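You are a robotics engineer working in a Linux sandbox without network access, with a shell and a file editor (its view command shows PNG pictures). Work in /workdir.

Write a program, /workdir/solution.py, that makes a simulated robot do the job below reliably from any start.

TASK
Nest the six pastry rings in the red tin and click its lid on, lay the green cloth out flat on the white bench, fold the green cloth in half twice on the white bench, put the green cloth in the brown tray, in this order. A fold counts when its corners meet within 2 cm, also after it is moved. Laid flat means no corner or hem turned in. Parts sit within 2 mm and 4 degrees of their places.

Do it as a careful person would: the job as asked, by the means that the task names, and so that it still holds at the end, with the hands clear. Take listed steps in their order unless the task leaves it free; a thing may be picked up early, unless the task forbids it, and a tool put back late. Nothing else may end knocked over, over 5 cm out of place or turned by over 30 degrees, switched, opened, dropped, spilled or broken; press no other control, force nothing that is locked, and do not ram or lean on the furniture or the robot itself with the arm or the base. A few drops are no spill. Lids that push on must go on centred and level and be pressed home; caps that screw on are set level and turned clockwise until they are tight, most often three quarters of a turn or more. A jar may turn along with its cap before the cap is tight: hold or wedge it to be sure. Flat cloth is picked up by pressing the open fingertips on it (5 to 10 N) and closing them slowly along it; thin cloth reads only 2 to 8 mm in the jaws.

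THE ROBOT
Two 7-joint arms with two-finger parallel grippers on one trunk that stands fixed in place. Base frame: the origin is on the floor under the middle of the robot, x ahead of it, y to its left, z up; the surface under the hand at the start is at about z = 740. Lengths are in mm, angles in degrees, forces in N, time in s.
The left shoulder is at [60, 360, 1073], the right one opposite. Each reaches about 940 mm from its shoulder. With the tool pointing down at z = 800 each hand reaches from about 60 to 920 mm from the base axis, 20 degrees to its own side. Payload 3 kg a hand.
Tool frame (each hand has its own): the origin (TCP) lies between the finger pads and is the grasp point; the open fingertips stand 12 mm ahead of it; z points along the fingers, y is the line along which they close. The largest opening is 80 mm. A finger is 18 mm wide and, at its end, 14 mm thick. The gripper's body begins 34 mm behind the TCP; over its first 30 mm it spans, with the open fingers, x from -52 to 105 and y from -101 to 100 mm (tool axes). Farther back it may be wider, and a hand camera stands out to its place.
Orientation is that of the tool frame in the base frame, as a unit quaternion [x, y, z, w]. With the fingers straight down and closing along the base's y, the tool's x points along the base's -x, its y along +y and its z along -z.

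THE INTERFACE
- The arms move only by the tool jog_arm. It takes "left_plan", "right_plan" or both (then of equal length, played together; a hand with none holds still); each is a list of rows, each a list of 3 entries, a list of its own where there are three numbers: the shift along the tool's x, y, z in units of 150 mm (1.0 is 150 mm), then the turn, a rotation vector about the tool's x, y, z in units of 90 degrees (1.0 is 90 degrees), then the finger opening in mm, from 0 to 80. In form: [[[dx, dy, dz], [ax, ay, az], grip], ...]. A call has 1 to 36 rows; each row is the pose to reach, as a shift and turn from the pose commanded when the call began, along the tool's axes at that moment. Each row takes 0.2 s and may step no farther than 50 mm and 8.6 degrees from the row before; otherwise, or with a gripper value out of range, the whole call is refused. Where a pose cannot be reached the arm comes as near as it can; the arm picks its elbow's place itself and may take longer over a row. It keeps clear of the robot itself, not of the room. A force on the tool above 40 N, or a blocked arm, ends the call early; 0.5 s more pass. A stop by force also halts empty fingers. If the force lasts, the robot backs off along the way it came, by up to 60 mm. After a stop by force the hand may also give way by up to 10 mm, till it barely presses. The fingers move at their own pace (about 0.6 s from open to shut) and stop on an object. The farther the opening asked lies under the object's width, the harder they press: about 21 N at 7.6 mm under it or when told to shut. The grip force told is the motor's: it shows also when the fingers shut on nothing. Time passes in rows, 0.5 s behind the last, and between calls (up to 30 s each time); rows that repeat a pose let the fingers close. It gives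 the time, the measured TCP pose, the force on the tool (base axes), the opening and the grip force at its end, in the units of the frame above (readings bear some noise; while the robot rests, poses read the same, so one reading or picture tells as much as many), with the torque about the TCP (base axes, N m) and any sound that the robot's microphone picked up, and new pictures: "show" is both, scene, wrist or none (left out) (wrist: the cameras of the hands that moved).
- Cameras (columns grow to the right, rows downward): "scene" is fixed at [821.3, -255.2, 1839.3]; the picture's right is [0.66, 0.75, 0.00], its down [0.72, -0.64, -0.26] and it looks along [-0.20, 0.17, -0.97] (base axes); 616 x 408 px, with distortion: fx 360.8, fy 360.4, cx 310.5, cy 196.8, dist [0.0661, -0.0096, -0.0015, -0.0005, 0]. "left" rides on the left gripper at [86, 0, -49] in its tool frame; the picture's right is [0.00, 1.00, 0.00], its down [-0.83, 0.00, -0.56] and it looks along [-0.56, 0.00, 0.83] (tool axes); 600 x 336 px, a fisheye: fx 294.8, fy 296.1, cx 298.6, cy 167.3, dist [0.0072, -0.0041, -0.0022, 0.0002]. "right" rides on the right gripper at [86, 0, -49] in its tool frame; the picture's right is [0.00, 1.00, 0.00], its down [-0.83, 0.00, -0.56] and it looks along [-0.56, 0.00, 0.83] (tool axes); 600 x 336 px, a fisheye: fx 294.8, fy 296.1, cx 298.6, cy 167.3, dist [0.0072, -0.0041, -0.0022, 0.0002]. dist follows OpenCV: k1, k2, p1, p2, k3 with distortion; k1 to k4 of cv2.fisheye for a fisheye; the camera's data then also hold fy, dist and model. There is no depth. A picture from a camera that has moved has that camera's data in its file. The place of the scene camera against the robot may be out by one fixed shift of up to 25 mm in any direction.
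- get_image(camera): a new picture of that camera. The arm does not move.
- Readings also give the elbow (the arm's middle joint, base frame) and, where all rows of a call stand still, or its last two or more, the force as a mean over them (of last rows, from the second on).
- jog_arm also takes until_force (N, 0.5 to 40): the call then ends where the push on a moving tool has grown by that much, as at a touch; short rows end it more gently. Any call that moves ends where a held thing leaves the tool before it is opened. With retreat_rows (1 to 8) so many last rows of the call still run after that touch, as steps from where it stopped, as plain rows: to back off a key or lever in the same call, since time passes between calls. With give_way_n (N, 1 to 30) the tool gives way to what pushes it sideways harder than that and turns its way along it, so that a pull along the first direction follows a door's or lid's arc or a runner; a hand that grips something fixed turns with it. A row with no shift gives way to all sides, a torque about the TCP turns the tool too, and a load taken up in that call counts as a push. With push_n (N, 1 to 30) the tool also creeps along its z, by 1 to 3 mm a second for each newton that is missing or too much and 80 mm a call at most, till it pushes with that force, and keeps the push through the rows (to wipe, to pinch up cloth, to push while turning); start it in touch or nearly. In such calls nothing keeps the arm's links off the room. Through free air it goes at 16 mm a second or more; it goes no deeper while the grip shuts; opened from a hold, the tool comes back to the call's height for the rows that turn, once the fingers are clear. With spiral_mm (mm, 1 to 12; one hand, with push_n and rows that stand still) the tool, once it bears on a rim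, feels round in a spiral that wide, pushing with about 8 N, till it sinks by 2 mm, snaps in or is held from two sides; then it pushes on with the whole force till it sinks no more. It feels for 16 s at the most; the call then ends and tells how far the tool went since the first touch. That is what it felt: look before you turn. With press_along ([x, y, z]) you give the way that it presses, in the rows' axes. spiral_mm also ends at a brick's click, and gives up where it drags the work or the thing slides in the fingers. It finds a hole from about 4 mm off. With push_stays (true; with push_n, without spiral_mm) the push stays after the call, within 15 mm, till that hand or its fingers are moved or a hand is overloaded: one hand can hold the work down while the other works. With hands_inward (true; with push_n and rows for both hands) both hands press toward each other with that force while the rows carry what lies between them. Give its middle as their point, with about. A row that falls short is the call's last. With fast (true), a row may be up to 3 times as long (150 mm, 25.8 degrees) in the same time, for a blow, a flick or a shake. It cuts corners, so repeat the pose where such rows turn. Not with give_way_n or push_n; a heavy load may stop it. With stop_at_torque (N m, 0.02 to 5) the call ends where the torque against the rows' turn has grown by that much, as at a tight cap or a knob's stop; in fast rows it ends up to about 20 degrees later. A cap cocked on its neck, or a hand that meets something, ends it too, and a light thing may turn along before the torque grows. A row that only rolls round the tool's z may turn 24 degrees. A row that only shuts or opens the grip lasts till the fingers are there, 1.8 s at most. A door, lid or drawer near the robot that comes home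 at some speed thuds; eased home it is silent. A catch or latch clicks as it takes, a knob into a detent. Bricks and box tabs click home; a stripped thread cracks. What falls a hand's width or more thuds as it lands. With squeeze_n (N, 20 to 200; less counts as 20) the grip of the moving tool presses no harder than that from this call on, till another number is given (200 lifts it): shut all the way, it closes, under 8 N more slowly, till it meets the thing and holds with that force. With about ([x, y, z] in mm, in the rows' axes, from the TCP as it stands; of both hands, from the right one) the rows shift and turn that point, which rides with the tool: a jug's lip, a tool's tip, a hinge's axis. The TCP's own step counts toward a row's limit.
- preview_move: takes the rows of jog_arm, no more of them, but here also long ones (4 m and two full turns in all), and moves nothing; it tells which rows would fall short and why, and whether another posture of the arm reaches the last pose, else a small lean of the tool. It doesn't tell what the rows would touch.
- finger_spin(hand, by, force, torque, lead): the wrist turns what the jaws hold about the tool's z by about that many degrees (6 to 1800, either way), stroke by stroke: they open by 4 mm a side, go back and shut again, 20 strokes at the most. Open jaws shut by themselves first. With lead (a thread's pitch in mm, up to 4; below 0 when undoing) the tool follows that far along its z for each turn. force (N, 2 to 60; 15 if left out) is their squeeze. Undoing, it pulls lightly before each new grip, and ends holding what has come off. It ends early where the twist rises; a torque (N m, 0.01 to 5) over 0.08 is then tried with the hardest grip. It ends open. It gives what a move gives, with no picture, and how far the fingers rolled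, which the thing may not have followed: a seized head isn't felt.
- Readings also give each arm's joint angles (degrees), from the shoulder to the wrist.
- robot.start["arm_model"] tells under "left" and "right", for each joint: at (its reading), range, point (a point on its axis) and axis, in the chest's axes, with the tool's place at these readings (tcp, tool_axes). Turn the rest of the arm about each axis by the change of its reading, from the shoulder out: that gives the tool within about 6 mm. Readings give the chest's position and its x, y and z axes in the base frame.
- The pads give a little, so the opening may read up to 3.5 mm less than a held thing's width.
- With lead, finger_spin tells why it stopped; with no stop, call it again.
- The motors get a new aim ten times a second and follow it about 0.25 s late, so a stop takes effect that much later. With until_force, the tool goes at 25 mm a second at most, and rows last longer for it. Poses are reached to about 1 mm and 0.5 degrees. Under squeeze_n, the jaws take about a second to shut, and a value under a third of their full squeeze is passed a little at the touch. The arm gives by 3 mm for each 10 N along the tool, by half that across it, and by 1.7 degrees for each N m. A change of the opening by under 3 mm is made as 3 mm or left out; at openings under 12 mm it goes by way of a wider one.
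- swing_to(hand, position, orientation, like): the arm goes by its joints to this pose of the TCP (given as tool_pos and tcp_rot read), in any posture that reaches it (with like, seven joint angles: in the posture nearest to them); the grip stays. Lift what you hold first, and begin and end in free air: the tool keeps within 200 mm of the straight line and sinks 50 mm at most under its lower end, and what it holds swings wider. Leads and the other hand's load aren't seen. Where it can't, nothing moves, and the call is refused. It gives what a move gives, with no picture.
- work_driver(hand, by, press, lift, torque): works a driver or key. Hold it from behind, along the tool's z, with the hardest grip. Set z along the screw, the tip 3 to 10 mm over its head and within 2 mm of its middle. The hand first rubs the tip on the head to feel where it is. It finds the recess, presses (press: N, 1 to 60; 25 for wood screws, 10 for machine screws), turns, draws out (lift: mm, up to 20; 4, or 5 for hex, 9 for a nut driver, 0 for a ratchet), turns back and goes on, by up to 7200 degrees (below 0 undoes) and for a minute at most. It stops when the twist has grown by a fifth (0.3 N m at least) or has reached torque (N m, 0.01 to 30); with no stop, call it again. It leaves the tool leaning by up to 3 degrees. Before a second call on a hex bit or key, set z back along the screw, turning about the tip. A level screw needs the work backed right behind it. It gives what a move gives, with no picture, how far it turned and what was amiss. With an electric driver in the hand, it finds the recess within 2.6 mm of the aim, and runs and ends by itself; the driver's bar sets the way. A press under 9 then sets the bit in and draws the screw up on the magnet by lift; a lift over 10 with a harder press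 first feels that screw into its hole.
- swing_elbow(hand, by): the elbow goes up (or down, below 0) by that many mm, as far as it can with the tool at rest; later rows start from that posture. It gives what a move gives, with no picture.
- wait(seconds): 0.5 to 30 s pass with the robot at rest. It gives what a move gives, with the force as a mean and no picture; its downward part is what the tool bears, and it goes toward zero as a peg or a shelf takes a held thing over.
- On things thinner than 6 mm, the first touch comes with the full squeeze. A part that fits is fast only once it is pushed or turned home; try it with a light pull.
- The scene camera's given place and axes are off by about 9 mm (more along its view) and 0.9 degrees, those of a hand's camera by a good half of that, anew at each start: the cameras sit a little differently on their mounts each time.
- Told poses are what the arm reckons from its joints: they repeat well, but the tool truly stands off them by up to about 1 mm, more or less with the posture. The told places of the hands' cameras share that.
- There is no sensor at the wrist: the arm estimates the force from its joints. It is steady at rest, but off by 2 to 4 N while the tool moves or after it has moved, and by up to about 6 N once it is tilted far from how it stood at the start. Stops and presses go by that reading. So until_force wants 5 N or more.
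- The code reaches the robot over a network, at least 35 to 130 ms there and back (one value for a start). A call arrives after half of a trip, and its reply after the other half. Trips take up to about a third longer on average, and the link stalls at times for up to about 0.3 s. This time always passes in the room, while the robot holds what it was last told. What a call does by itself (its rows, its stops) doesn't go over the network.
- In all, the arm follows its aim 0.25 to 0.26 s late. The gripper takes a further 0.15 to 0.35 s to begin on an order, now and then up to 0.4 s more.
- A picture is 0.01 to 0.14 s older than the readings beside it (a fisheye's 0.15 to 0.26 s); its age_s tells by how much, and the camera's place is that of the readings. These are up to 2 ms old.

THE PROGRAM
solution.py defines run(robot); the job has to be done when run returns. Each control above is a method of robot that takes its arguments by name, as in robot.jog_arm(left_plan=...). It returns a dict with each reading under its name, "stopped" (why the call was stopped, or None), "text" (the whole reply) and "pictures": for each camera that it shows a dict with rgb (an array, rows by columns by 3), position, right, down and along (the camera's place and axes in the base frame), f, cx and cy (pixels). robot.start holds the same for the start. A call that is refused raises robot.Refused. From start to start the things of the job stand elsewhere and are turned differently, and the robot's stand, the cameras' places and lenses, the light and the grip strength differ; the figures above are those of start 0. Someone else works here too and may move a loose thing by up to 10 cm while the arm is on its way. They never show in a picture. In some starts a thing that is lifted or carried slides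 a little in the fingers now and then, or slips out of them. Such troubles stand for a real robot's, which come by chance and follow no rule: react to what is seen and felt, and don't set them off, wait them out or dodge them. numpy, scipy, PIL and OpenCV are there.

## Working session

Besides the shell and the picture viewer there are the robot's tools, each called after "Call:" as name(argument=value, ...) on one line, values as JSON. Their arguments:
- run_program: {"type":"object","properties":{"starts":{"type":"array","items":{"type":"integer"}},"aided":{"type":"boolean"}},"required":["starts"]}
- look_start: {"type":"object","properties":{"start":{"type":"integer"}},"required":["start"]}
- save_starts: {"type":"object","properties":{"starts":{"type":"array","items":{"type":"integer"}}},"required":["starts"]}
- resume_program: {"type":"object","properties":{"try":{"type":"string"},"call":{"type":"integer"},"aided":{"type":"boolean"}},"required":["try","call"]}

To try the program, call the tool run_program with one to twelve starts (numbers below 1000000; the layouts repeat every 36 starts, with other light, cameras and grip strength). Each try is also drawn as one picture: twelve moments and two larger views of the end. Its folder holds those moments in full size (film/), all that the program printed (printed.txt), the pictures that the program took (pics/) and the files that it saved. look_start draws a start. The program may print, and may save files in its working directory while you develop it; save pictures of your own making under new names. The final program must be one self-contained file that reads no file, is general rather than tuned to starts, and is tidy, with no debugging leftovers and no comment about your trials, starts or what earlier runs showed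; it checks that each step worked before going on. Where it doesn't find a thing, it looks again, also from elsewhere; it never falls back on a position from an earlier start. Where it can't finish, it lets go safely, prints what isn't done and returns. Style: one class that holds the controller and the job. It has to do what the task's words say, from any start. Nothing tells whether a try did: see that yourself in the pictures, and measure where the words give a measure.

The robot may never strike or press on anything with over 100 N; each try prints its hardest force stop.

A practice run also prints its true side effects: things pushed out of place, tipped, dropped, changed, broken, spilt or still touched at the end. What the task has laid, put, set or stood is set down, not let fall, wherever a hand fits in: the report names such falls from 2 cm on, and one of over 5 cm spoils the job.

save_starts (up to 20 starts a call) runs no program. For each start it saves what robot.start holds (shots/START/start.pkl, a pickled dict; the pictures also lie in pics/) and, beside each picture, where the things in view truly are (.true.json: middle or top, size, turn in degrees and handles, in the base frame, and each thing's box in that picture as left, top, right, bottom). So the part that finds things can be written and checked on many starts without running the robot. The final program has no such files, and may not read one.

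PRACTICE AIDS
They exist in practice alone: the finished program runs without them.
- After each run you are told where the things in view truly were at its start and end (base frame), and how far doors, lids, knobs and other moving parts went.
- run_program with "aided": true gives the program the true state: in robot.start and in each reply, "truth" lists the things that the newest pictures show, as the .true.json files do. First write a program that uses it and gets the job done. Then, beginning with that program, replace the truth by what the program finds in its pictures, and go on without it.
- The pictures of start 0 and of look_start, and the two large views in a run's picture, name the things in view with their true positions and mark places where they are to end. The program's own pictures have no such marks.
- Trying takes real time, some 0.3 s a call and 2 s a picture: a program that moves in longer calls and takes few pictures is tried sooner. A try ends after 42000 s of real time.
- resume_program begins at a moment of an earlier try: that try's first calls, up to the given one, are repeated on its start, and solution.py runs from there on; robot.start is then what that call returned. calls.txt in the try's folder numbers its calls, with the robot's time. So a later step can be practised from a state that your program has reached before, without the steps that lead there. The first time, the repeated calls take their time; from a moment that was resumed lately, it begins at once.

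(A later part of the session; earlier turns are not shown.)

Call:
run_program(starts=[1,6,9,13,14,29], aided=true)

```text
start 1: the program ran to its end; ended at 240 s after 182 calls; force stops 0; side effects: none; picture: runs/008_start1/film.png
truly, at the start (base frame, mm): red tin middle [543.0, 410.0, 750.0], turned 8.0 degrees; purple pastry ring middle [760.0, 409.0, 755.0], turned 100.0 degrees; green pastry ring middle [421.0, 362.0, 755.0], turned 22.0 degrees; yellow pastry ring middle [361.0, 105.0, 755.0], turned 134.0 degrees; orange pastry ring middle [459.0, 464.0, 755.0], turned -160.0 degrees; pink pastry ring middle [665.0, 227.0, 755.0], turned -110.0 degrees; teal pastry ring middle [630.0, 283.0, 755.0], turned -17.0 degrees; red tin lid middle [593.0, 184.0, 764.0], turned 89.0 degrees; green cloth middle [646.0, -40.0, 761.0], its own corners [[577.0, 75.0, 741.0], [681.0, 11.0, 741.0], [690.0, -53.0, 761.0], [586.0, -133.0, 741.0]], 22% lying open; white bench top [660.0, -10.0, 740.0], turned -90.0 degrees; shift tray top [520.0, -410.0, 744.0], turned -90.0 degrees; brown tray middle [520.0, -410.0, 755.0], turned -90.0 degrees
truly, at the end (base frame, mm): red tin middle [543.0, 410.0, 750.0], turned 8.0 degrees; purple pastry ring middle [543.0, 411.0, 759.0], turned 103.0 degrees; green pastry ring middle [545.0, 411.0, 759.0], turned 27.0 degrees; yellow pastry ring middle [543.0, 410.0, 759.0], turned -180.0 degrees; orange pastry ring middle [543.0, 411.0, 759.0], turned -168.0 degrees; pink pastry ring middle [543.0, 410.0, 759.0], turned -92.0 degrees; teal pastry ring middle [543.0, 410.0, 759.0], turned -4.0 degrees; red tin lid middle [593.0, 184.0, 764.0], turned 89.0 degrees; green cloth middle [646.0,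 -40.0, 761.0], its own corners [[577.0, 75.0, 741.0], [681.0, 11.0, 741.0], [690.0, -53.0, 761.0], [586.0, -133.0, 741.0]], 22% lying open; white bench top [660.0, -10.0, 740.0], turned -90.0 degrees; shift tray top [520.0, -410.0, 744.0], turned -90.0 degrees; brown tray middle [520.0, -410.0, 755.0], turned -90.0 degrees
FAILED the lid one was not where it was seen

start 6: the program ran to its end; ended at 136 s after 89 calls; force stops 0; side effects: none; picture: runs/008_start6/film.png
truly, at the start (base frame, mm): red tin middle [672.0, 134.0, 750.0], turned -134.0 degrees; purple pastry ring middle [611.0, 544.0, 755.0], turned -5.0 degrees; green pastry ring middle [472.0, 236.0, 755.0], turned -32.0 degrees; yellow pastry ring middle [631.0, 272.0, 755.0], turned 177.0 degrees; orange pastry ring middle [777.0, 387.0, 755.0], turned -29.0 degrees; pink pastry ring middle [488.0, 307.0, 755.0], turned 127.0 degrees; teal pastry ring middle [574.0, 192.0, 755.0], turned 37.0 degrees; red tin lid middle [449.0, 451.0, 764.0], turned 127.0 degrees; green cloth middle [611.0, -49.0, 761.0], its own corners [[536.0, 66.0, 741.0], [646.0, 12.0, 741.0], [668.0, -41.0, 770.0], [602.0, -147.0, 772.0]], 21% lying open; white bench top [710.0, -10.0, 740.0], turned -90.0 degrees; shift tray top [570.0, -410.0, 744.0], turned -90.0 degrees; brown tray middle [570.0, -410.0, 755.0], turned -90.0 degrees
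truly, at the end (base frame, mm): red tin middle [672.0, 134.0, 750.0], turned -134.0 degrees; purple pastry ring middle [611.0, 544.0, 755.0], turned -5.0 degrees; green pastry ring middle [531.0, 224.0, 755.0], turned -33.0 degrees; yellow pastry ring middle [631.0, 272.0, 755.0], turned 177.0 degrees; orange pastry ring middle [777.0, 387.0, 755.0], turned -29.0 degrees; pink pastry ring middle [506.0, 300.0, 755.0], turned 103.0 degrees; teal pastry ring middle [674.0, 134.0, 759.0], turned 35.0 degrees; red tin lid middle [449.0, 451.0, 764.0], turned 127.0 degrees; green cloth middle [611.0, -49.0, 761.0], its own corners [[536.0, 66.0, 741.0], [646.0, 12.0, 741.0], [668.0, -41.0, 770.0], [602.0, -147.0, 772.0]], 21% lying open; white bench top [710.0, -10.0, 740.0], turned -90.0 degrees; shift tray top [570.0, -410.0, 744.0], turned -90.0 degrees; brown tray middle [570.0, -410.0, 755.0], turned -90.0 degrees
FAILED the pink one slipped

start 9: the program ran to its end; ended at 358 s after 208 calls; force stops 0; side effects: ring lid is still touched; picture: runs/008_start9/film.png
truly, at the start (base frame, mm): red tin middle [922.0, 373.0, 750.0], turned 150.0 degrees; purple pastry ring middle [511.0, 472.0, 755.0], turned 4.0 degrees; green pastry ring middle [828.0, 218.0, 755.0], turned 160.0 degrees; yellow pastry ring middle [466.0, 135.0, 755.0], turned -158.0 degrees; orange pastry ring middle [748.0, 121.0, 755.0], turned 99.0 degrees; pink pastry ring middle [642.0, 156.0, 755.0], turned 58.0 degrees; teal pastry ring middle [693.0, 474.0, 755.0], turned -18.0 degrees; red tin lid middle [646.0, 303.0, 764.0], turned 32.0 degrees; green cloth middle [699.0, -52.0, 760.0], its own corners [[619.0, 57.0, 741.0], [721.0, 20.0, 741.0],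 [744.0, -80.0, 764.0], [663.0, -74.0, 767.0]], 22% lying open; white bench top [760.0, -10.0, 740.0], turned -90.0 degrees; shift tray top [620.0, -410.0, 744.0], turned -90.0 degrees; brown tray middle [620.0, -410.0, 755.0], turned -90.0 degrees
truly, at the end (base frame, mm): red tin middle [922.0, 373.0, 750.0], turned 149.0 degrees; purple pastry ring middle [923.0, 373.0, 759.0], turned 171.0 degrees; green pastry ring middle [922.0, 374.0, 759.0], turned 97.0 degrees; yellow pastry ring middle [922.0, 375.0, 759.0], turned 52.0 degrees; orange pastry ring middle [922.0, 374.0, 759.0], turned -137.0 degrees; pink pastry ring middle [922.0, 374.0, 759.0], turned -131.0 degrees; teal pastry ring middle [922.0, 374.0, 759.0], turned 152.0 degrees; red tin lid middle [567.0, 59.0, 961.0], turned -47.0 degrees; green cloth middle [699.0, -52.0, 760.0], its own corners [[619.0, 57.0, 741.0], [721.0, 20.0, 741.0], [744.0, -80.0, 764.0], [663.0, -74.0, 767.0]], 22% lying open; white bench top [760.0, -10.0, 740.0], turned -90.0 degrees; shift tray top [620.0, -410.0, 744.0], turned -90.0 degrees; brown tray middle [620.0, -410.0, 755.0], turned -90.0 degrees
FAILED the lid one could not be brought over the tin

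start 13: the program ran to its end; ended at 84 s after 45 calls; force stops 0; side effects: none; picture: runs/008_start13/film.png
truly, at the start (base frame, mm): red tin middle [552.0, 267.0, 750.0], turned -86.0 degrees; purple pastry ring middle [359.0, 139.0, 755.0], turned 85.0 degrees; green pastry ring middle [378.0, 453.0, 755.0], turned -133.0 degrees; yellow pastry ring middle [385.0, 217.0, 755.0], turned -120.0 degrees; orange pastry ring middle [421.0, 323.0, 755.0], turned -135.0 degrees; pink pastry ring middle [271.0, 297.0, 755.0], turned -45.0 degrees; teal pastry ring middle [390.0, 37.0, 755.0], turned -25.0 degrees; red tin lid middle [582.0, 120.0, 764.0], turned -158.0 degrees; green cloth middle [523.0, -53.0, 763.0], its own corners [[457.0, 52.0, 741.0], [571.0, 1.0, 741.0], [593.0, -65.0, 772.0], [444.0, -88.0, 796.0]], 20% lying open; white bench top [610.0, -60.0, 740.0], turned -90.0 degrees; shift tray top [470.0, -460.0, 744.0], turned -90.0 degrees
truly, at the end (base frame, mm): red tin middle [552.0, 267.0, 750.0], turned -86.0 degrees; purple pastry ring middle [359.0, 139.0, 755.0], turned 85.0 degrees; green pastry ring middle [378.0, 453.0, 755.0], turned -133.0 degrees; yellow pastry ring middle [385.0, 217.0, 755.0], turned -120.0 degrees; orange pastry ring middle [360.0, 384.0, 755.0], turned -135.0 degrees; pink pastry ring middle [271.0, 297.0, 755.0], turned -45.0 degrees; teal pastry ring middle [552.0, 267.0, 759.0], turned 7.0 degrees; red tin lid middle [582.0, 120.0, 764.0], turned -158.0 degrees; green cloth middle [523.0, -53.0, 763.0], its own corners [[457.0, 52.0, 741.0], [571.0, 1.0, 741.0], [593.0, -65.0, 772.0], [444.0, -88.0, 796.0]], 20% lying open; white bench top [610.0, -60.0, 740.0], turned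 -90.0 degrees; shift tray top [470.0, -460.0, 744.0], turned -90.0 degrees; brown tray middle [470.0, -460.0, 755.0], turned -90.0 degrees
FAILED no way to grasp the pink one

start 14: the program ran to its end; ended at 31 s after 19 calls; force stops 0; side effects: none; picture: runs/008_start14/film.png
truly, at the start (base frame, mm): red tin middle [501.0, 84.0, 750.0], turned -54.0 degrees; purple pastry ring middle [480.0, 530.0, 755.0], turned -45.0 degrees; green pastry ring middle [503.0, 332.0, 755.0], turned 155.0 degrees; yellow pastry ring middle [641.0, 435.0, 755.0], turned 102.0 degrees; orange pastry ring middle [832.0, 461.0, 755.0], turned -144.0 degrees; pink pastry ring middle [536.0, 209.0, 755.0], turned 134.0 degrees; teal pastry ring middle [831.0, 354.0, 755.0], turned -102.0 degrees; red tin lid middle [899.0, 198.0, 764.0], turned -155.0 degrees; green cloth middle [639.0, -111.0, 760.0], its own corners [[615.0, 18.0, 742.0], [692.0, -61.0, 741.0], [664.0, -163.0, 761.0], [536.0, -212.0, 741.0]], 24% lying open; white bench top [760.0, -10.0, 740.0], turned -90.0 degrees; shift tray top [620.0, -410.0, 744.0], turned -90.0 degrees; brown tray middle [620.0, -410.0, 755.0], turned -90.0 degrees
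truly, at the end (base frame, mm): red tin middle [501.0, 84.0, 750.0], turned -54.0 degrees; purple pastry ring middle [480.0, 530.0, 755.0], turned -45.0 degrees; green pastry ring middle [503.0, 332.0, 755.0], turned 155.0 degrees; yellow pastry ring middle [641.0, 435.0, 755.0], turned 102.0 degrees; orange pastry ring middle [832.0, 461.0, 755.0], turned -144.0 degrees; pink pastry ring middle [536.0, 209.0, 755.0], turned 134.0 degrees; teal pastry ring middle [831.0, 354.0, 755.0], turned -102.0 degrees; red tin lid middle [899.0, 198.0, 764.0], turned -155.0 degrees; green cloth middle [639.0, -111.0, 760.0], its own corners [[615.0, 18.0, 742.0], [692.0, -61.0, 741.0], [664.0, -163.0, 761.0], [536.0, -212.0, 741.0]], 24% lying open; white bench top [760.0, -10.0, 740.0], turned -90.0 degrees; shift tray top [620.0, -410.0, 744.0], turned -90.0 degrees; brown tray middle [620.0, -410.0, 755.0], turned -90.0 degrees
FAILED not found on the bench: lid

start 29: the program ran to its end; ended at 380 s after 291 calls; force stops 0; side effects: none; picture: runs/008_start29/film.png
truly, at the start (base frame, mm): red tin middle [688.0, 227.0, 750.0], turned 86.0 degrees; purple pastry ring middle [662.0, 561.0, 755.0], turned -71.0 degrees; green pastry ring middle [334.0, 392.0, 755.0], turned 96.0 degrees; yellow pastry ring middle [457.0, 358.0, 755.0], turned 174.0 degrees; orange pastry ring middle [329.0, 123.0, 755.0], turned 46.0 degrees; pink pastry ring middle [360.0, 457.0, 755.0], turned 30.0 degrees; teal pastry ring middle [408.0, 249.0, 755.0], turned -74.0 degrees; red tin lid middle [698.0, 421.0, 764.0], turned 34.0 degrees; green cloth middle [489.0, 3.0, 763.0], its own corners [[417.0, 110.0, 741.0], [538.0, 64.0, 741.0], [563.0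, 5.0, 765.0], [398.0, -8.0, 800.0]], 20% lying open; white bench top [610.0, 40.0, 740.0], turned -90.0 degrees; shift tray top [470.0, -360.0, 744.0], turned -90.0 degrees; brown tray middle [470.0, -360.0, 755.0], turned -90.0 degrees
truly, at the end (base frame, mm): red tin middle [688.0, 227.0, 750.0], turned 86.0 degrees; purple pastry ring middle [689.0, 226.0, 759.0], turned -102.0 degrees; green pastry ring middle [688.0, 226.0, 759.0], turned 77.0 degrees; yellow pastry ring middle [687.0, 226.0, 759.0], turned 163.0 degrees; orange pastry ring middle [688.0, 227.0, 759.0], turned 75.0 degrees; pink pastry ring middle [689.0, 226.0, 759.0], turned -20.0 degrees; teal pastry ring middle [689.0, 227.0, 759.0], turned -68.0 degrees; red tin lid middle [698.0, 421.0, 764.0], turned 34.0 degrees; green cloth middle [489.0, 3.0, 763.0], its own corners [[417.0, 110.0, 741.0], [538.0, 64.0, 741.0], [563.0, 5.0, 765.0], [398.0, -8.0, 800.0]], 20% lying open; white bench top [610.0, 40.0, 740.0], turned -90.0 degrees; shift tray top [470.0, -360.0, 744.0], turned -90.0 degrees; brown tray middle [470.0, -360.0, 755.0], turned -90.0 degrees
FAILED the lid one was not where it was seen
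```

```bash
cd /workdir && ls && cat src/10_head.py
```

```text
__pycache__
build.sh
dev
dump.py
mont.py
pics
pk.py
runs
shots
solution.py
src
start0
view
"""Nest the pastry rings, close the tin, then spread, fold and stow the cloth.

Lengths are in mm and angles in degrees, in the robot's base frame.  A pose is
[x, y, z, yaw, tilt, roll]: all angles zero is the tool pointing down with its
camera on the robot's side, and a positive tilt raises the camera's side.
"""
from types import SimpleNamespace

import cv2
import numpy as np
from scipy.optimize import least_squares
from scipy.spatial.transform import Rotation

LEFT, RIGHT = "left", "right"
HANDS = (LEFT, RIGHT)
SIDE = {LEFT: 1, RIGHT: -1}
OTHER = {LEFT: RIGHT, RIGHT: LEFT}
DOWN = np.diag([-1.0, 1.0, -1.0])
UP = np.array([0.0, 0.0, 1.0])

BENCH_Z = 740.0
TIP = 12.0                  # fingertips ahead of the TCP
TIN_FLOOR = 4.0
LID_SEAT = 10.0             # the closed lid's lower edge above the bench
KNOB_TOP = 49.0
KNOB = 22.0
SAFE_Z = 880.0              # a hand at this height clears all that lies on the bench

CELL = 2.0                  # maps of the bench: rows along x, columns along y
MAP_ORIGIN = np.array([150.0, -760.0])
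MAP_SHAPE = (460, 720)

# Hue range and least saturation of each colour, after white balance.
COLOURS = {
    "teal": (168, 205, 0.25), "pink": (322, 352, 0.22), "orange": (11, 29, 0.42),
    "yellow": (33, 58, 0.30), "green": (95, 134, 0.20), "purple": (245, 290, 0.20),
    "red": (350, 370, 0.36), "brown": (7, 32, 0.22), "cloth": (115, 166, 0.17),
}
# Colour, radius and height of the round things; for the tin, of its red band.
ROUND = {
    "teal": ("teal", 11.5, 30.0), "pink": ("pink", 15.0, 30.0),
    "orange": ("orange", 18.5, 30.0), "yellow": ("yellow", 22.0, 30.0),
    "green": ("green", 25.5, 30.0), "purple": ("purple", 29.0, 30.0),
    "lid": ("red", 37.0, 31.0), "tin": ("red", 36.0, 10.0),
}
RINGS = ("teal", "pink", "orange", "yellow", "green", "purple")


class Failed(Exception):
    """A step of the job could not be done."""


# ---------------------------------------------------------------- geometry

def unit(v):
    v = np.asarray(v, float)
    return v / np.maximum(np.linalg.norm(v, axis=-1, keepdims=True), 1e-9)


def heading(v):
    return float(np.degrees(np.arctan2(v[1], v[0])))


def direction(angle):
    return np.array([np.cos(np.radians(angle)), np.sin(np.radians(angle))])


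def across(v):
    """The plane vector v turned a quarter turn to the left."""
    return np.array([-v[1], v[0]])


def wrap(angle, period=360.0):
    return (angle + period / 2) % period - period / 2


def pose_at(xy, z, yaw=0.0, tilt=0.0, roll=0.0):
    return np.array([xy[0], xy[1], z, yaw, tilt, roll], float)


def raised(pose, z):
    return np.r_[pose[:2], z, pose[3:]]


def shifted(pose, by):
    return pose + np.r_[by, np.zeros(6 - len(by))]


def tool_axes(pose):
    """The tool's axes in the base frame, as columns."""
    (sa, sb, sc), (ca, cb, cc) = np.sin(np.radians(pose[3:])), np.cos(np.radians(pose[3:]))
    return np.array([[ca * cb, ca * sb * sc - sa * cc, ca * sb * cc + sa * sc],
                     [sa * cb, sa * sb * sc + ca * cc, sa * sb * cc - ca * sc],
                     [-sb, cb * sc, cb * cc]]) @ DOWN


# ---------------------------------------------------------------- pictures

def lens_angle(shot, theta):
    k, t2 = shot.dist, theta * theta
    return theta * (1 + t2 * (k[0] + t2 * (k[1] + t2 * (k[2] + t2 * k[3]))))


def project(shot, points):
    """Pixels at which a hand camera sees points."""
    local = (np.asarray(points, float) - shot.eye) @ shot.axes.T
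    radial = np.maximum(np.hypot(local[..., 0], local[..., 1]), 1e-9)
    scale = lens_angle(shot, np.minimum(np.arctan2(radial, local[..., 2]), 1.6)) / radial
    return local[..., :2] * scale[..., None] * shot.focal + shot.centre


def unproject(shot, pixels, z):
    """Where the rays through pixels meet the level z."""
    plane = (np.asarray(pixels, float) - shot.centre) / shot.focal
    seen = np.maximum(np.linalg.norm(plane, axis=-1), 1e-9)
    theta = seen
    for _ in range(4):
        theta = theta + seen - lens_angle(shot, theta)
    rays = np.concatenate([plane * (np.sin(theta) / seen)[..., None],
                           np.cos(theta)[..., None]], axis=-1) @ shot.axes
    return shot.eye + rays * ((z - shot.eye[2]) / np.minimum(rays[..., 2:], -1e-3))


def sample(image, pixels, outside=0.0):
    """An image's values at pixels, interpolated."""
    flat = np.asarray(pixels, np.float32).reshape(-1, 2)
    rows = np.resize(flat, (-(-len(flat) // 512), 512, 2))
    values = cv2.remap(image, rows, None, cv2.INTER_LINEAR,
                       borderMode=cv2.BORDER_CONSTANT, borderValue=outside)
    return values.ravel()[:len(flat)].reshape(np.shape(pixels)[:-1])


def correct_mount(shot, offset):
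    """Applies a calibration: the mount's shift and turn, and how far blur moves an edge."""
    shot.eye = shot.told_eye + offset[:3] @ shot.told_axes
    shot.axes = Rotation.from_rotvec(offset[3:6], degrees=True).as_matrix() @ shot.told_axes
    shot.fringe = offset[6]


def bench_tint(rgb):
    """The colour cast of a picture that shows mostly bench."""
    pixels = rgb[20:240:4, 60:-60:4].reshape(-1, 3).astype(np.float32) + 1
    pixels = pixels[pixels.mean(axis=1) > np.percentile(pixels.mean(axis=1), 55)]
    return np.median(pixels / pixels.mean(axis=1, keepdims=True), axis=0)


def make_shot(picture, hand, pose, gap, tint, offset):
    """A hand camera's picture, white-balanced, with its geometry and blind spots."""
    rgb = cv2.GaussianBlur(picture["rgb"].astype(np.float32), (0, 0), 0.7) / tint
    hsv = cv2.cvtColor((rgb / 255).astype(np.float32), cv2.COLOR_RGB2HSV)
    light = (picture["rgb"] / (255 * tint)).astype(np.float32) ** 2.2
    shot = SimpleNamespace(
        purity=cv2.GaussianBlur(np.ptp(light, axis=2), (0, 0), 0.7) * 400,
        hand=hand, pose=pose, hue=hsv[..., 0], saturation=hsv[..., 1],
        chroma=np.ptp(rgb, axis=2).astype(np.float32), grey=rgb.mean(axis=2).astype(np.float32),
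        told_eye=np.array(picture["position"], float),
        told_axes=np.array([picture["right"], picture["down"], picture["along"]], float),
        focal=np.array([picture["f"], picture["fy"]]), dist=picture["dist"],
        centre=np.array([picture["cx"], picture["cy"]]), masks={}, lookups={})
    correct_mount(shot, offset)
    blind = np.zeros(shot.hue.shape, np.uint8)
    for side in (-1, 1):
        finger = np.array([[x, side * (gap / 2 + y), z] for x in (-11, 11)
                           for y, z in ((0, 13), (15, 13), (0, -14), (20, -6), (42, -34))])
        hull = cv2.convexHull(project(shot, pose[:3] + finger @ tool_axes(pose).T).astype(np.int32))
        cv2.fillConvexPoly(blind, hull, 1)
    blind = cv2.dilate(blind, np.ones((3, 3), np.uint8), iterations=5 if offset.any() else 16)
    rows, columns = np.indices(blind.shape)
    blind[np.hypot(columns - shot.centre[0], rows - shot.centre[1]) > 305] = 1
    shot.visible = (1 - blind).astype(np.float32)
    return shot


def colour_mask(shot, colour):
    if colour not in shot.masks:
        low, high, saturation = COLOURS[colour]
        mask = ((shot.hue - low) % 360 < high - low) & (shot.saturation > saturation)
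        shot.masks[colour] = (mask & (shot.chroma > 5)).astype(np.float32)
    return shot.masks[colour]


def to_cells(xy):
    """Map pixels (column, row) of places on the bench."""
    return ((np.asarray(xy)[..., :2] - MAP_ORIGIN) / CELL)[..., ::-1]


def to_bench(cells):
    return np.asarray(cells, float)[..., ::-1] * CELL + MAP_ORIGIN


def map_of(shot, image, z=BENCH_Z + 2):
    """An image of a shot, laid out on the bench's map."""
    if z not in shot.lookups:
        xy = to_bench(np.indices(MAP_SHAPE)[::-1].transpose(1, 2, 0))
        shot.lookups[z] = project(shot, np.dstack([xy, np.full(MAP_SHAPE, z)])).astype(np.float32)
    return cv2.remap(image, shot.lookups[z], None, cv2.INTER_LINEAR)


def disc(size):
    return cv2.getStructuringElement(cv2.MORPH_ELLIPSE, (size, size))


# ---------------------------------------------------------------- round things

def outline(shot, name, foot, axis=UP):
    """Points on a round thing's silhouette, from its foot, and their normals in the picture."""
    _, radius, height = ROUND[name]
    first = unit(np.cross(axis, [0.3, 1.0, 0.01]))
    angles = np.linspace(0, 2 * np.pi, 64, endpoint=False)[:, None]
    radial = np.cos(angles) * first + np.sin(angles) * np.cross(axis, first)
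    view = shot.eye - foot
    along = view @ axis
    facing = radial @ view > radius
    on_foot = facing if along > 0 else ~facing
    on_top = ~facing if along > height else facing
    if 0 < along <= height:
        on_foot = on_top = facing
    if name == "tin":
        on_top = np.zeros_like(facing)
    nested = name in RINGS and abs(foot[2] - BENCH_Z - TIN_FLOOR) < 1e-6
    if nested:                              # the tin hides the lower part of the wall
        on_foot = np.zeros_like(facing)
    points = [radial[on_foot] * radius, radial[on_top] * radius + axis * height]
    tangents = [np.cross(axis, radial[on_foot]), np.cross(axis, radial[on_top])]
    level = view - along * axis
    if np.linalg.norm(level) > radius + 1:
        cosine = radius / np.linalg.norm(level)
        steps = np.arange(17.5 if nested else 2.5, height - 1, 3.0)[:, None]
        for side in (-1, 1):
            edge = cosine * unit(level) + side * np.sqrt(1 - cosine ** 2) * np.cross(axis, unit(level))
            points.append(edge * radius + steps * axis)
            tangents.append(np.tile(axis, (len(steps), 1)))
    points, tangents = np.vstack(points), np.vstack(tangents)
    pixels = project(shot, foot + points)
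    normals = unit(project(shot, foot + points + 0.2 * tangents) - pixels)[:, ::-1] * [1, -1]
    outward = pixels - project(shot, foot + axis * height / 2)
    return points, normals * np.sign((normals * outward).sum(axis=1))[:, None]


def find_edges(shot, name, foot, axis=UP, reach=4.0):
    """Pairs a thing's silhouette with the edges of its colour in the picture."""
    points, normals = outline(shot, name, foot, axis)
    if len(points) < 8:
        return SimpleNamespace(points=points[:0], normals=normals[:0], pixels=normals[:0], seen=0)
    pixels = project(shot, foot + points)
    steps = np.arange(-reach - 3, reach + 3.1, 0.5)
    lines = pixels[:, None] + steps[:, None] * normals[:, None]
    seen = sample(shot.visible, lines[:, [len(steps) // 2 - 6, len(steps) // 2 + 6]]).min(axis=1) > 0.9
    total = np.cumsum(sample(colour_mask(shot, ROUND[name][0]), lines), axis=1)
    drop = (2 * total[:, 4:-4] - total[:, :-8] - total[:, 8:]) / 4
    best = np.argmax(drop - 0.02 * np.abs(steps[4:-4]), axis=1)
    rows = np.arange(len(points))
    chroma = sample(shot.purity, lines)
    window = np.clip(best[:, None] + np.arange(-1, 9), 0, len(steps) - 2)
    fall = np.maximum(chroma[rows[:, None], window] - chroma[rows[:, None], window + 1], 0) ** 2
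    shift = ((steps[window] + 0.25) * fall).sum(axis=1) / np.maximum(fall.sum(axis=1), 1e-6)
    found = pixels + shift[:, None] * normals
    good = seen & (drop[rows, best] > 0.5) & (fall.sum(axis=1) > 0.02) & (sample(shot.visible, found) > 0.9)
    return SimpleNamespace(points=points[good], normals=normals[good], pixels=found[good],
                           seen=int(seen.sum()))


def edge_errors(shot, edges, foot, turn=None):
    points = edges.points if turn is None else edges.points @ turn.T
    return ((project(shot, foot + points) - edges.pixels) * edges.normals).sum(axis=1) + shot.fringe


def fit_round(shot, name, foot, shifts=np.eye(3)[:2], axis=UP, hinges=(), reaches=(6, 3, 2)):
    """Fits a round thing's silhouette; it may shift along `shifts` and turn about `hinges`."""
    foot, count = np.array(foot, float), len(shifts)
    hinges = np.reshape(hinges, (-1, 3))

    def turn(x):
        return Rotation.from_rotvec(x[count:] @ hinges, degrees=True).as_matrix()

    for reach in reaches:
        edges = find_edges(shot, name, foot, axis, reach)
        if len(edges.points) < 10:
            return SimpleNamespace(foot=foot, axis=axis, match=0.0, count=0)
        result = least_squares(
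            lambda x: np.r_[edge_errors(shot, edges, foot + x[:count] @ shifts, turn(x)), 0.03 * x],
            np.zeros(count + len(hinges)), loss="soft_l1", f_scale=0.4, max_nfev=15)
        foot, axis = foot + result.x[:count] @ shifts, turn(result.x) @ axis
    pixel = np.linalg.norm(foot - shot.eye) / shot.focal[0]
    close = int((np.abs(result.fun[:len(edges.points)]) < max(1.0, 0.5 / pixel)).sum())
    return SimpleNamespace(foot=foot, axis=axis, match=close / max(edges.seen, 24), count=close)


def detect_round(shot, name, z=BENCH_Z):
    """Fits of an upright round thing at the patches of its colour, the best first."""
    colour, radius, height = ROUND[name]
    mask = colour_mask(shot, colour)
    patches = cv2.dilate((mask * shot.visible).astype(np.uint8), np.ones((3, 3), np.uint8))
    _, _, stats, centres = cv2.connectedComponentsWithStats(patches)
    span = np.linspace(-1, 1, 21) * (radius + 15)
    grid = np.stack(np.meshgrid(span, span, [0.0]), axis=-1).reshape(-1, 3)
    fits = []
    for index in 1 + np.argsort(-stats[1:, cv2.CC_STAT_AREA])[:5]:
        guess = np.r_[unproject(shot, centres[index], z + height / 2)[:2], z]
        if stats[index, cv2.CC_STAT_AREA] < 30 or np.linalg.norm(guess - shot.eye) > 850:
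            continue
        points, normals = outline(shot, name, guess)
        if len(points) < 8:
            continue
        pixels = project(shot, guess + grid[:, None] + points[::2])
        margin = max(1.2, 0.6 * (span[1] - span[0]) * shot.focal[0] / np.linalg.norm(guess - shot.eye))
        score = (sample(mask, pixels - margin * normals[::2])
                 * (1 - sample(mask, pixels + margin * normals[::2], 1.0))).sum(axis=1)
        fit = fit_round(shot, name, guess + grid[np.argmax(score)], reaches=(3 * margin + 2, 3, 2))
        if name == "tin" and sample(mask, project(shot, fit.foot + 20 * UP)) > 0.5:
            continue
        if fit.match > 0.45:
            fits.append(fit)
    return sorted(fits, key=lambda fit: -fit.match)


def adjust_mounts(shots, places, offsets):
    """Refines the cameras' mounts and the things' places together, from many views."""
    names, hands = list(places), sorted({shot.hand for shot in shots})
    prior = np.tile([0.1] * 3 + [1.0] * 4, len(hands))
    x = np.r_[np.ravel([offsets[hand] for hand in hands]), np.ravel([places[n][:2] for n in names])]

    def unpack(x):
        mounts = dict(zip(hands, x[:len(prior)].reshape(-1, 7)))
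        for shot in shots:
            correct_mount(shot, mounts[shot.hand])
        return mounts, {n: np.r_[xy, BENCH_Z] for n, xy in zip(names, x[len(prior):].reshape(-1, 2))}

    def errors(x):
        feet = unpack(x)[1]
        return np.concatenate([edge_errors(shot, edges, feet[name]) for shot, name, edges in pairs]
                              + [prior * x[:len(prior)], 0.01 * (x - first)])

    for slack in (25, 6):
        feet, pairs, first = unpack(x)[1], [], x.copy()
        for shot in shots:
            for name in names:
                fit = fit_round(shot, name, feet[name], reaches=(12, 4, 2))
                if fit.match > 0.6 and name != "tin" and np.linalg.norm(fit.foot - feet[name]) < slack:
                    pairs.append((shot, name, find_edges(shot, name, fit.foot, reach=2)))
        result = least_squares(errors, x, loss="soft_l1", f_scale=0.5, max_nfev=30, x_scale="jac")
        x = result.x
    return *unpack(x), float(np.median(np.abs(result.fun)))
```

```bash
cd /workdir && cat src/30_control.py
```

```text
class Job:
    """The robot's controller and the job."""

    def __init__(self, robot):
        self.robot = robot
        self.state = robot.start
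        chest = np.array(self.state["chest position"])
        self.shoulder = {h: chest + self.state["arm_model"][h]["point"][0] for h in HANDS}
        self.grip = {hand: 80.0 for hand in HANDS}
        self.mount = {hand: np.zeros(7) for hand in HANDS}
        self.tint = {}
        self.places = {}
        self.nested = []
        self.pile = np.zeros((0, 2))
        self.snapped = False

    # ------------------------------------------------------------ arms

    def pose(self, hand):
        """The hand's pose, with its yaw unwound as far as the wrist is."""
        position = np.array(self.state[hand + "_tool_pos"], float)
        axes = Rotation.from_quat(self.state[hand + "_tcp_rot"]).as_matrix()
        yaw, tilt, roll = Rotation.from_matrix(axes @ DOWN).as_euler("ZYX", degrees=True)
        wound = self.bearing(hand, position) + SIDE[hand] * self.state[hand + "_joint angles"][6]
        return np.r_[position, wound + wrap(yaw - wound), tilt, roll]

    def gap(self, hand):
        return self.state[hand + "_finger_gap"]

    def bearing(self, hand, xy):
        return heading(xy[:2] - self.shoulder[hand][:2])

    def slack(self, hand, pose):
        """How far a pose lies within the arm's reach and the wrist's range; below 0, outside."""
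        axis = tool_axes(pose)[:, 2]
        wrist = pose[:3] - 207 * axis - self.shoulder[hand]
        depth = wrist @ axis
        span = np.hypot(np.linalg.norm(wrist - depth * axis) - 88, depth)
        twist = SIDE[hand] * (pose[3] - self.bearing(hand, pose))
        return min(712 - span, span - 245, 2 * (twist + 192), 2 * (102 - twist))

    def path_slack(self, hand, poses):
        return min(self.slack(hand, a + (b - a) * t) for a, b in zip(poses, poses[1:])
                   for t in np.linspace(0, 1, 9)[1:])

    def move(self, paths, speed=220.0, dwell=0, **options):
        """Takes hands through lists of poses together; tells whether they got there."""
        poses = {hand: [self.pose(hand)] for hand in paths}
        for goals in zip(*paths.values()):
            steps = [goal - poses[hand][-1] for hand, goal in zip(paths, goals)]
            count = int(np.ceil(max(max(np.linalg.norm(step[:3]) / (0.2 * speed),
                                        (np.linalg.norm(step[3:5]) + abs(step[5])) / 8, 1e-3)
                                    for step in steps)))
            for hand, step in zip(paths, steps):
                start = poses[hand][-1]
                poses[hand] += [start + step * (i + 1) / count for i in range(count)]
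        poses = {hand: rows[1:] + rows[-1:] * dwell for hand, rows in poses.items()}
        for first in range(0, len(next(iter(poses.values()))), 36):
            chunk = {hand: rows[first:first + 36] for hand, rows in poses.items()}
            self.jog({hand: self.rows(hand, rows) for hand, rows in chunk.items()}, **options)
            if self.state["stopped"] or any(np.linalg.norm(self.pose(hand)[:3] - rows[-1][:3]) > 16
                                            for hand, rows in chunk.items()):
                return False
        return True

    def rows(self, hand, poses):
        here = self.pose(hand)
        axes = tool_axes(here)
        return [[((pose[:3] - here[:3]) @ axes / 150).tolist(),
                 (Rotation.from_matrix(axes.T @ tool_axes(pose)).as_rotvec(degrees=True) / 90).tolist(),
                 self.grip[hand]] for pose in poses]

    def jog(self, plans, **options):
        self.state = self.robot.jog_arm(**{h + "_plan": rows for h, rows in plans.items()}, **options)
        self.snapped |= any(line.startswith("heard") and ("snap" in line or "click" in line)
                            for line in self.state["text"].splitlines())

    def go(self, hand, *poses, **options):
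        return self.move({hand: poses}, **options)

    def settle(self, hand, pose):
        """Goes to a pose close by, as exactly as the arm can."""
        for _ in range(3):
            self.go(hand, pose, speed=120, dwell=1)
            if np.linalg.norm(self.pose(hand)[:2] - pose[:2]) < 0.4:
                break

    def fingers(self, hands, *openings, **options):
        """Takes the fingers through these openings while the hands stand still."""
        openings = [float(np.clip(opening, 0, 80)) for opening in openings]
        self.jog({hand: [[[0, 0, 0], [0, 0, 0], opening] for opening in openings] for hand in hands},
                 **options)
        self.grip.update({hand: openings[-1] for hand in hands})

    def route(self, hand, start, goal, z):
        """Poses that lead from start to goal at the height z or above, within reach."""
        ends = [raised(start, max(start[2], z)), raised(goal, max(goal[2], z))]
        routes = [ends]
        bearings = [self.bearing(hand, end) for end in ends]
        for radius in (560, 460, 660):
            easy = [np.r_[self.shoulder[hand][:2] + radius * direction(bearing), end[2:]]
                    for bearing, end in zip(bearings, ends)]
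            routes.append([ends[0], *easy, ends[1]])
        return max(routes, key=lambda poses: min(self.path_slack(hand, poses), 0)) + [goal]

    def travel(self, hand, goal, z=SAFE_Z, **options):
        poses = self.route(hand, self.pose(hand), goal, z)
        moving = [b for a, b in zip([self.pose(hand)] + poses, poses) if np.abs(b - a).max() > 1]
        return self.go(hand, *(moving or [goal]), **options)

    def park(self, hand):
        """Takes a hand out of the other's way."""
        rest = pose_at([400, SIDE[hand] * 470], 1060)
        if np.linalg.norm(self.pose(hand) - rest) > 10:
            self.travel(hand, rest)
            self.straighten(hand)

    def straighten(self, hand):
        """Brings the elbow back on top if it has wandered off."""
        joints = self.state[hand + "_joint angles"]
        if abs(joints[2]) > 45 or abs(joints[4]) > 60:
            pose = self.pose(hand)
            bearing = self.bearing(hand, pose)
            like = [-SIDE[hand] * bearing, 0, 0, 135, 0, 45, SIDE[hand] * (pose[3] - bearing)]
            try:
                self.state = self.robot.swing_to(
                    hand=hand, position=pose[:3].tolist(),
                    orientation=self.state[hand + "_tcp_rot"], like=[float(q) for q in like])
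            except self.robot.Refused:
                pass

    # ------------------------------------------------------------ cameras

    def shoot(self, hand):
        picture = self.robot.get_image(camera=hand)["pictures"][hand]
        if hand not in self.tint:
            self.tint[hand] = bench_tint(picture["rgb"])
        return make_shot(picture, hand, self.pose(hand), self.gap(hand), self.tint[hand], self.mount[hand])

    def look_from(self, hand, pose, z=SAFE_Z):
        self.travel(hand, pose, z, dwell=3)
        return self.shoot(hand)

    def view_pose(self, hand, xy, height, yaw=0.0):
        """A pose within reach from which the camera, about this high, has xy in mid view."""
        for tilt in (30, 20, 10, 0, -10):
            pose = pose_at(xy, BENCH_Z, yaw, tilt)
            axes = tool_axes(pose)
            ray = axes @ unit([-0.44, 0.0, 0.90])
            pose[:3] += ray * height / ray[2] - axes @ [86.0, 0.0, -49.0]
            if self.slack(hand, pose) > 15:
                return pose
        middle = self.shoulder[hand][:2] + 520 * direction(self.bearing(hand, pose))
        if np.linalg.norm(middle - xy) < 30:
            return pose_at(middle, 1000, 0, 20)
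        return self.view_pose(hand, xy + 30 * unit(middle - xy), height, yaw)
```

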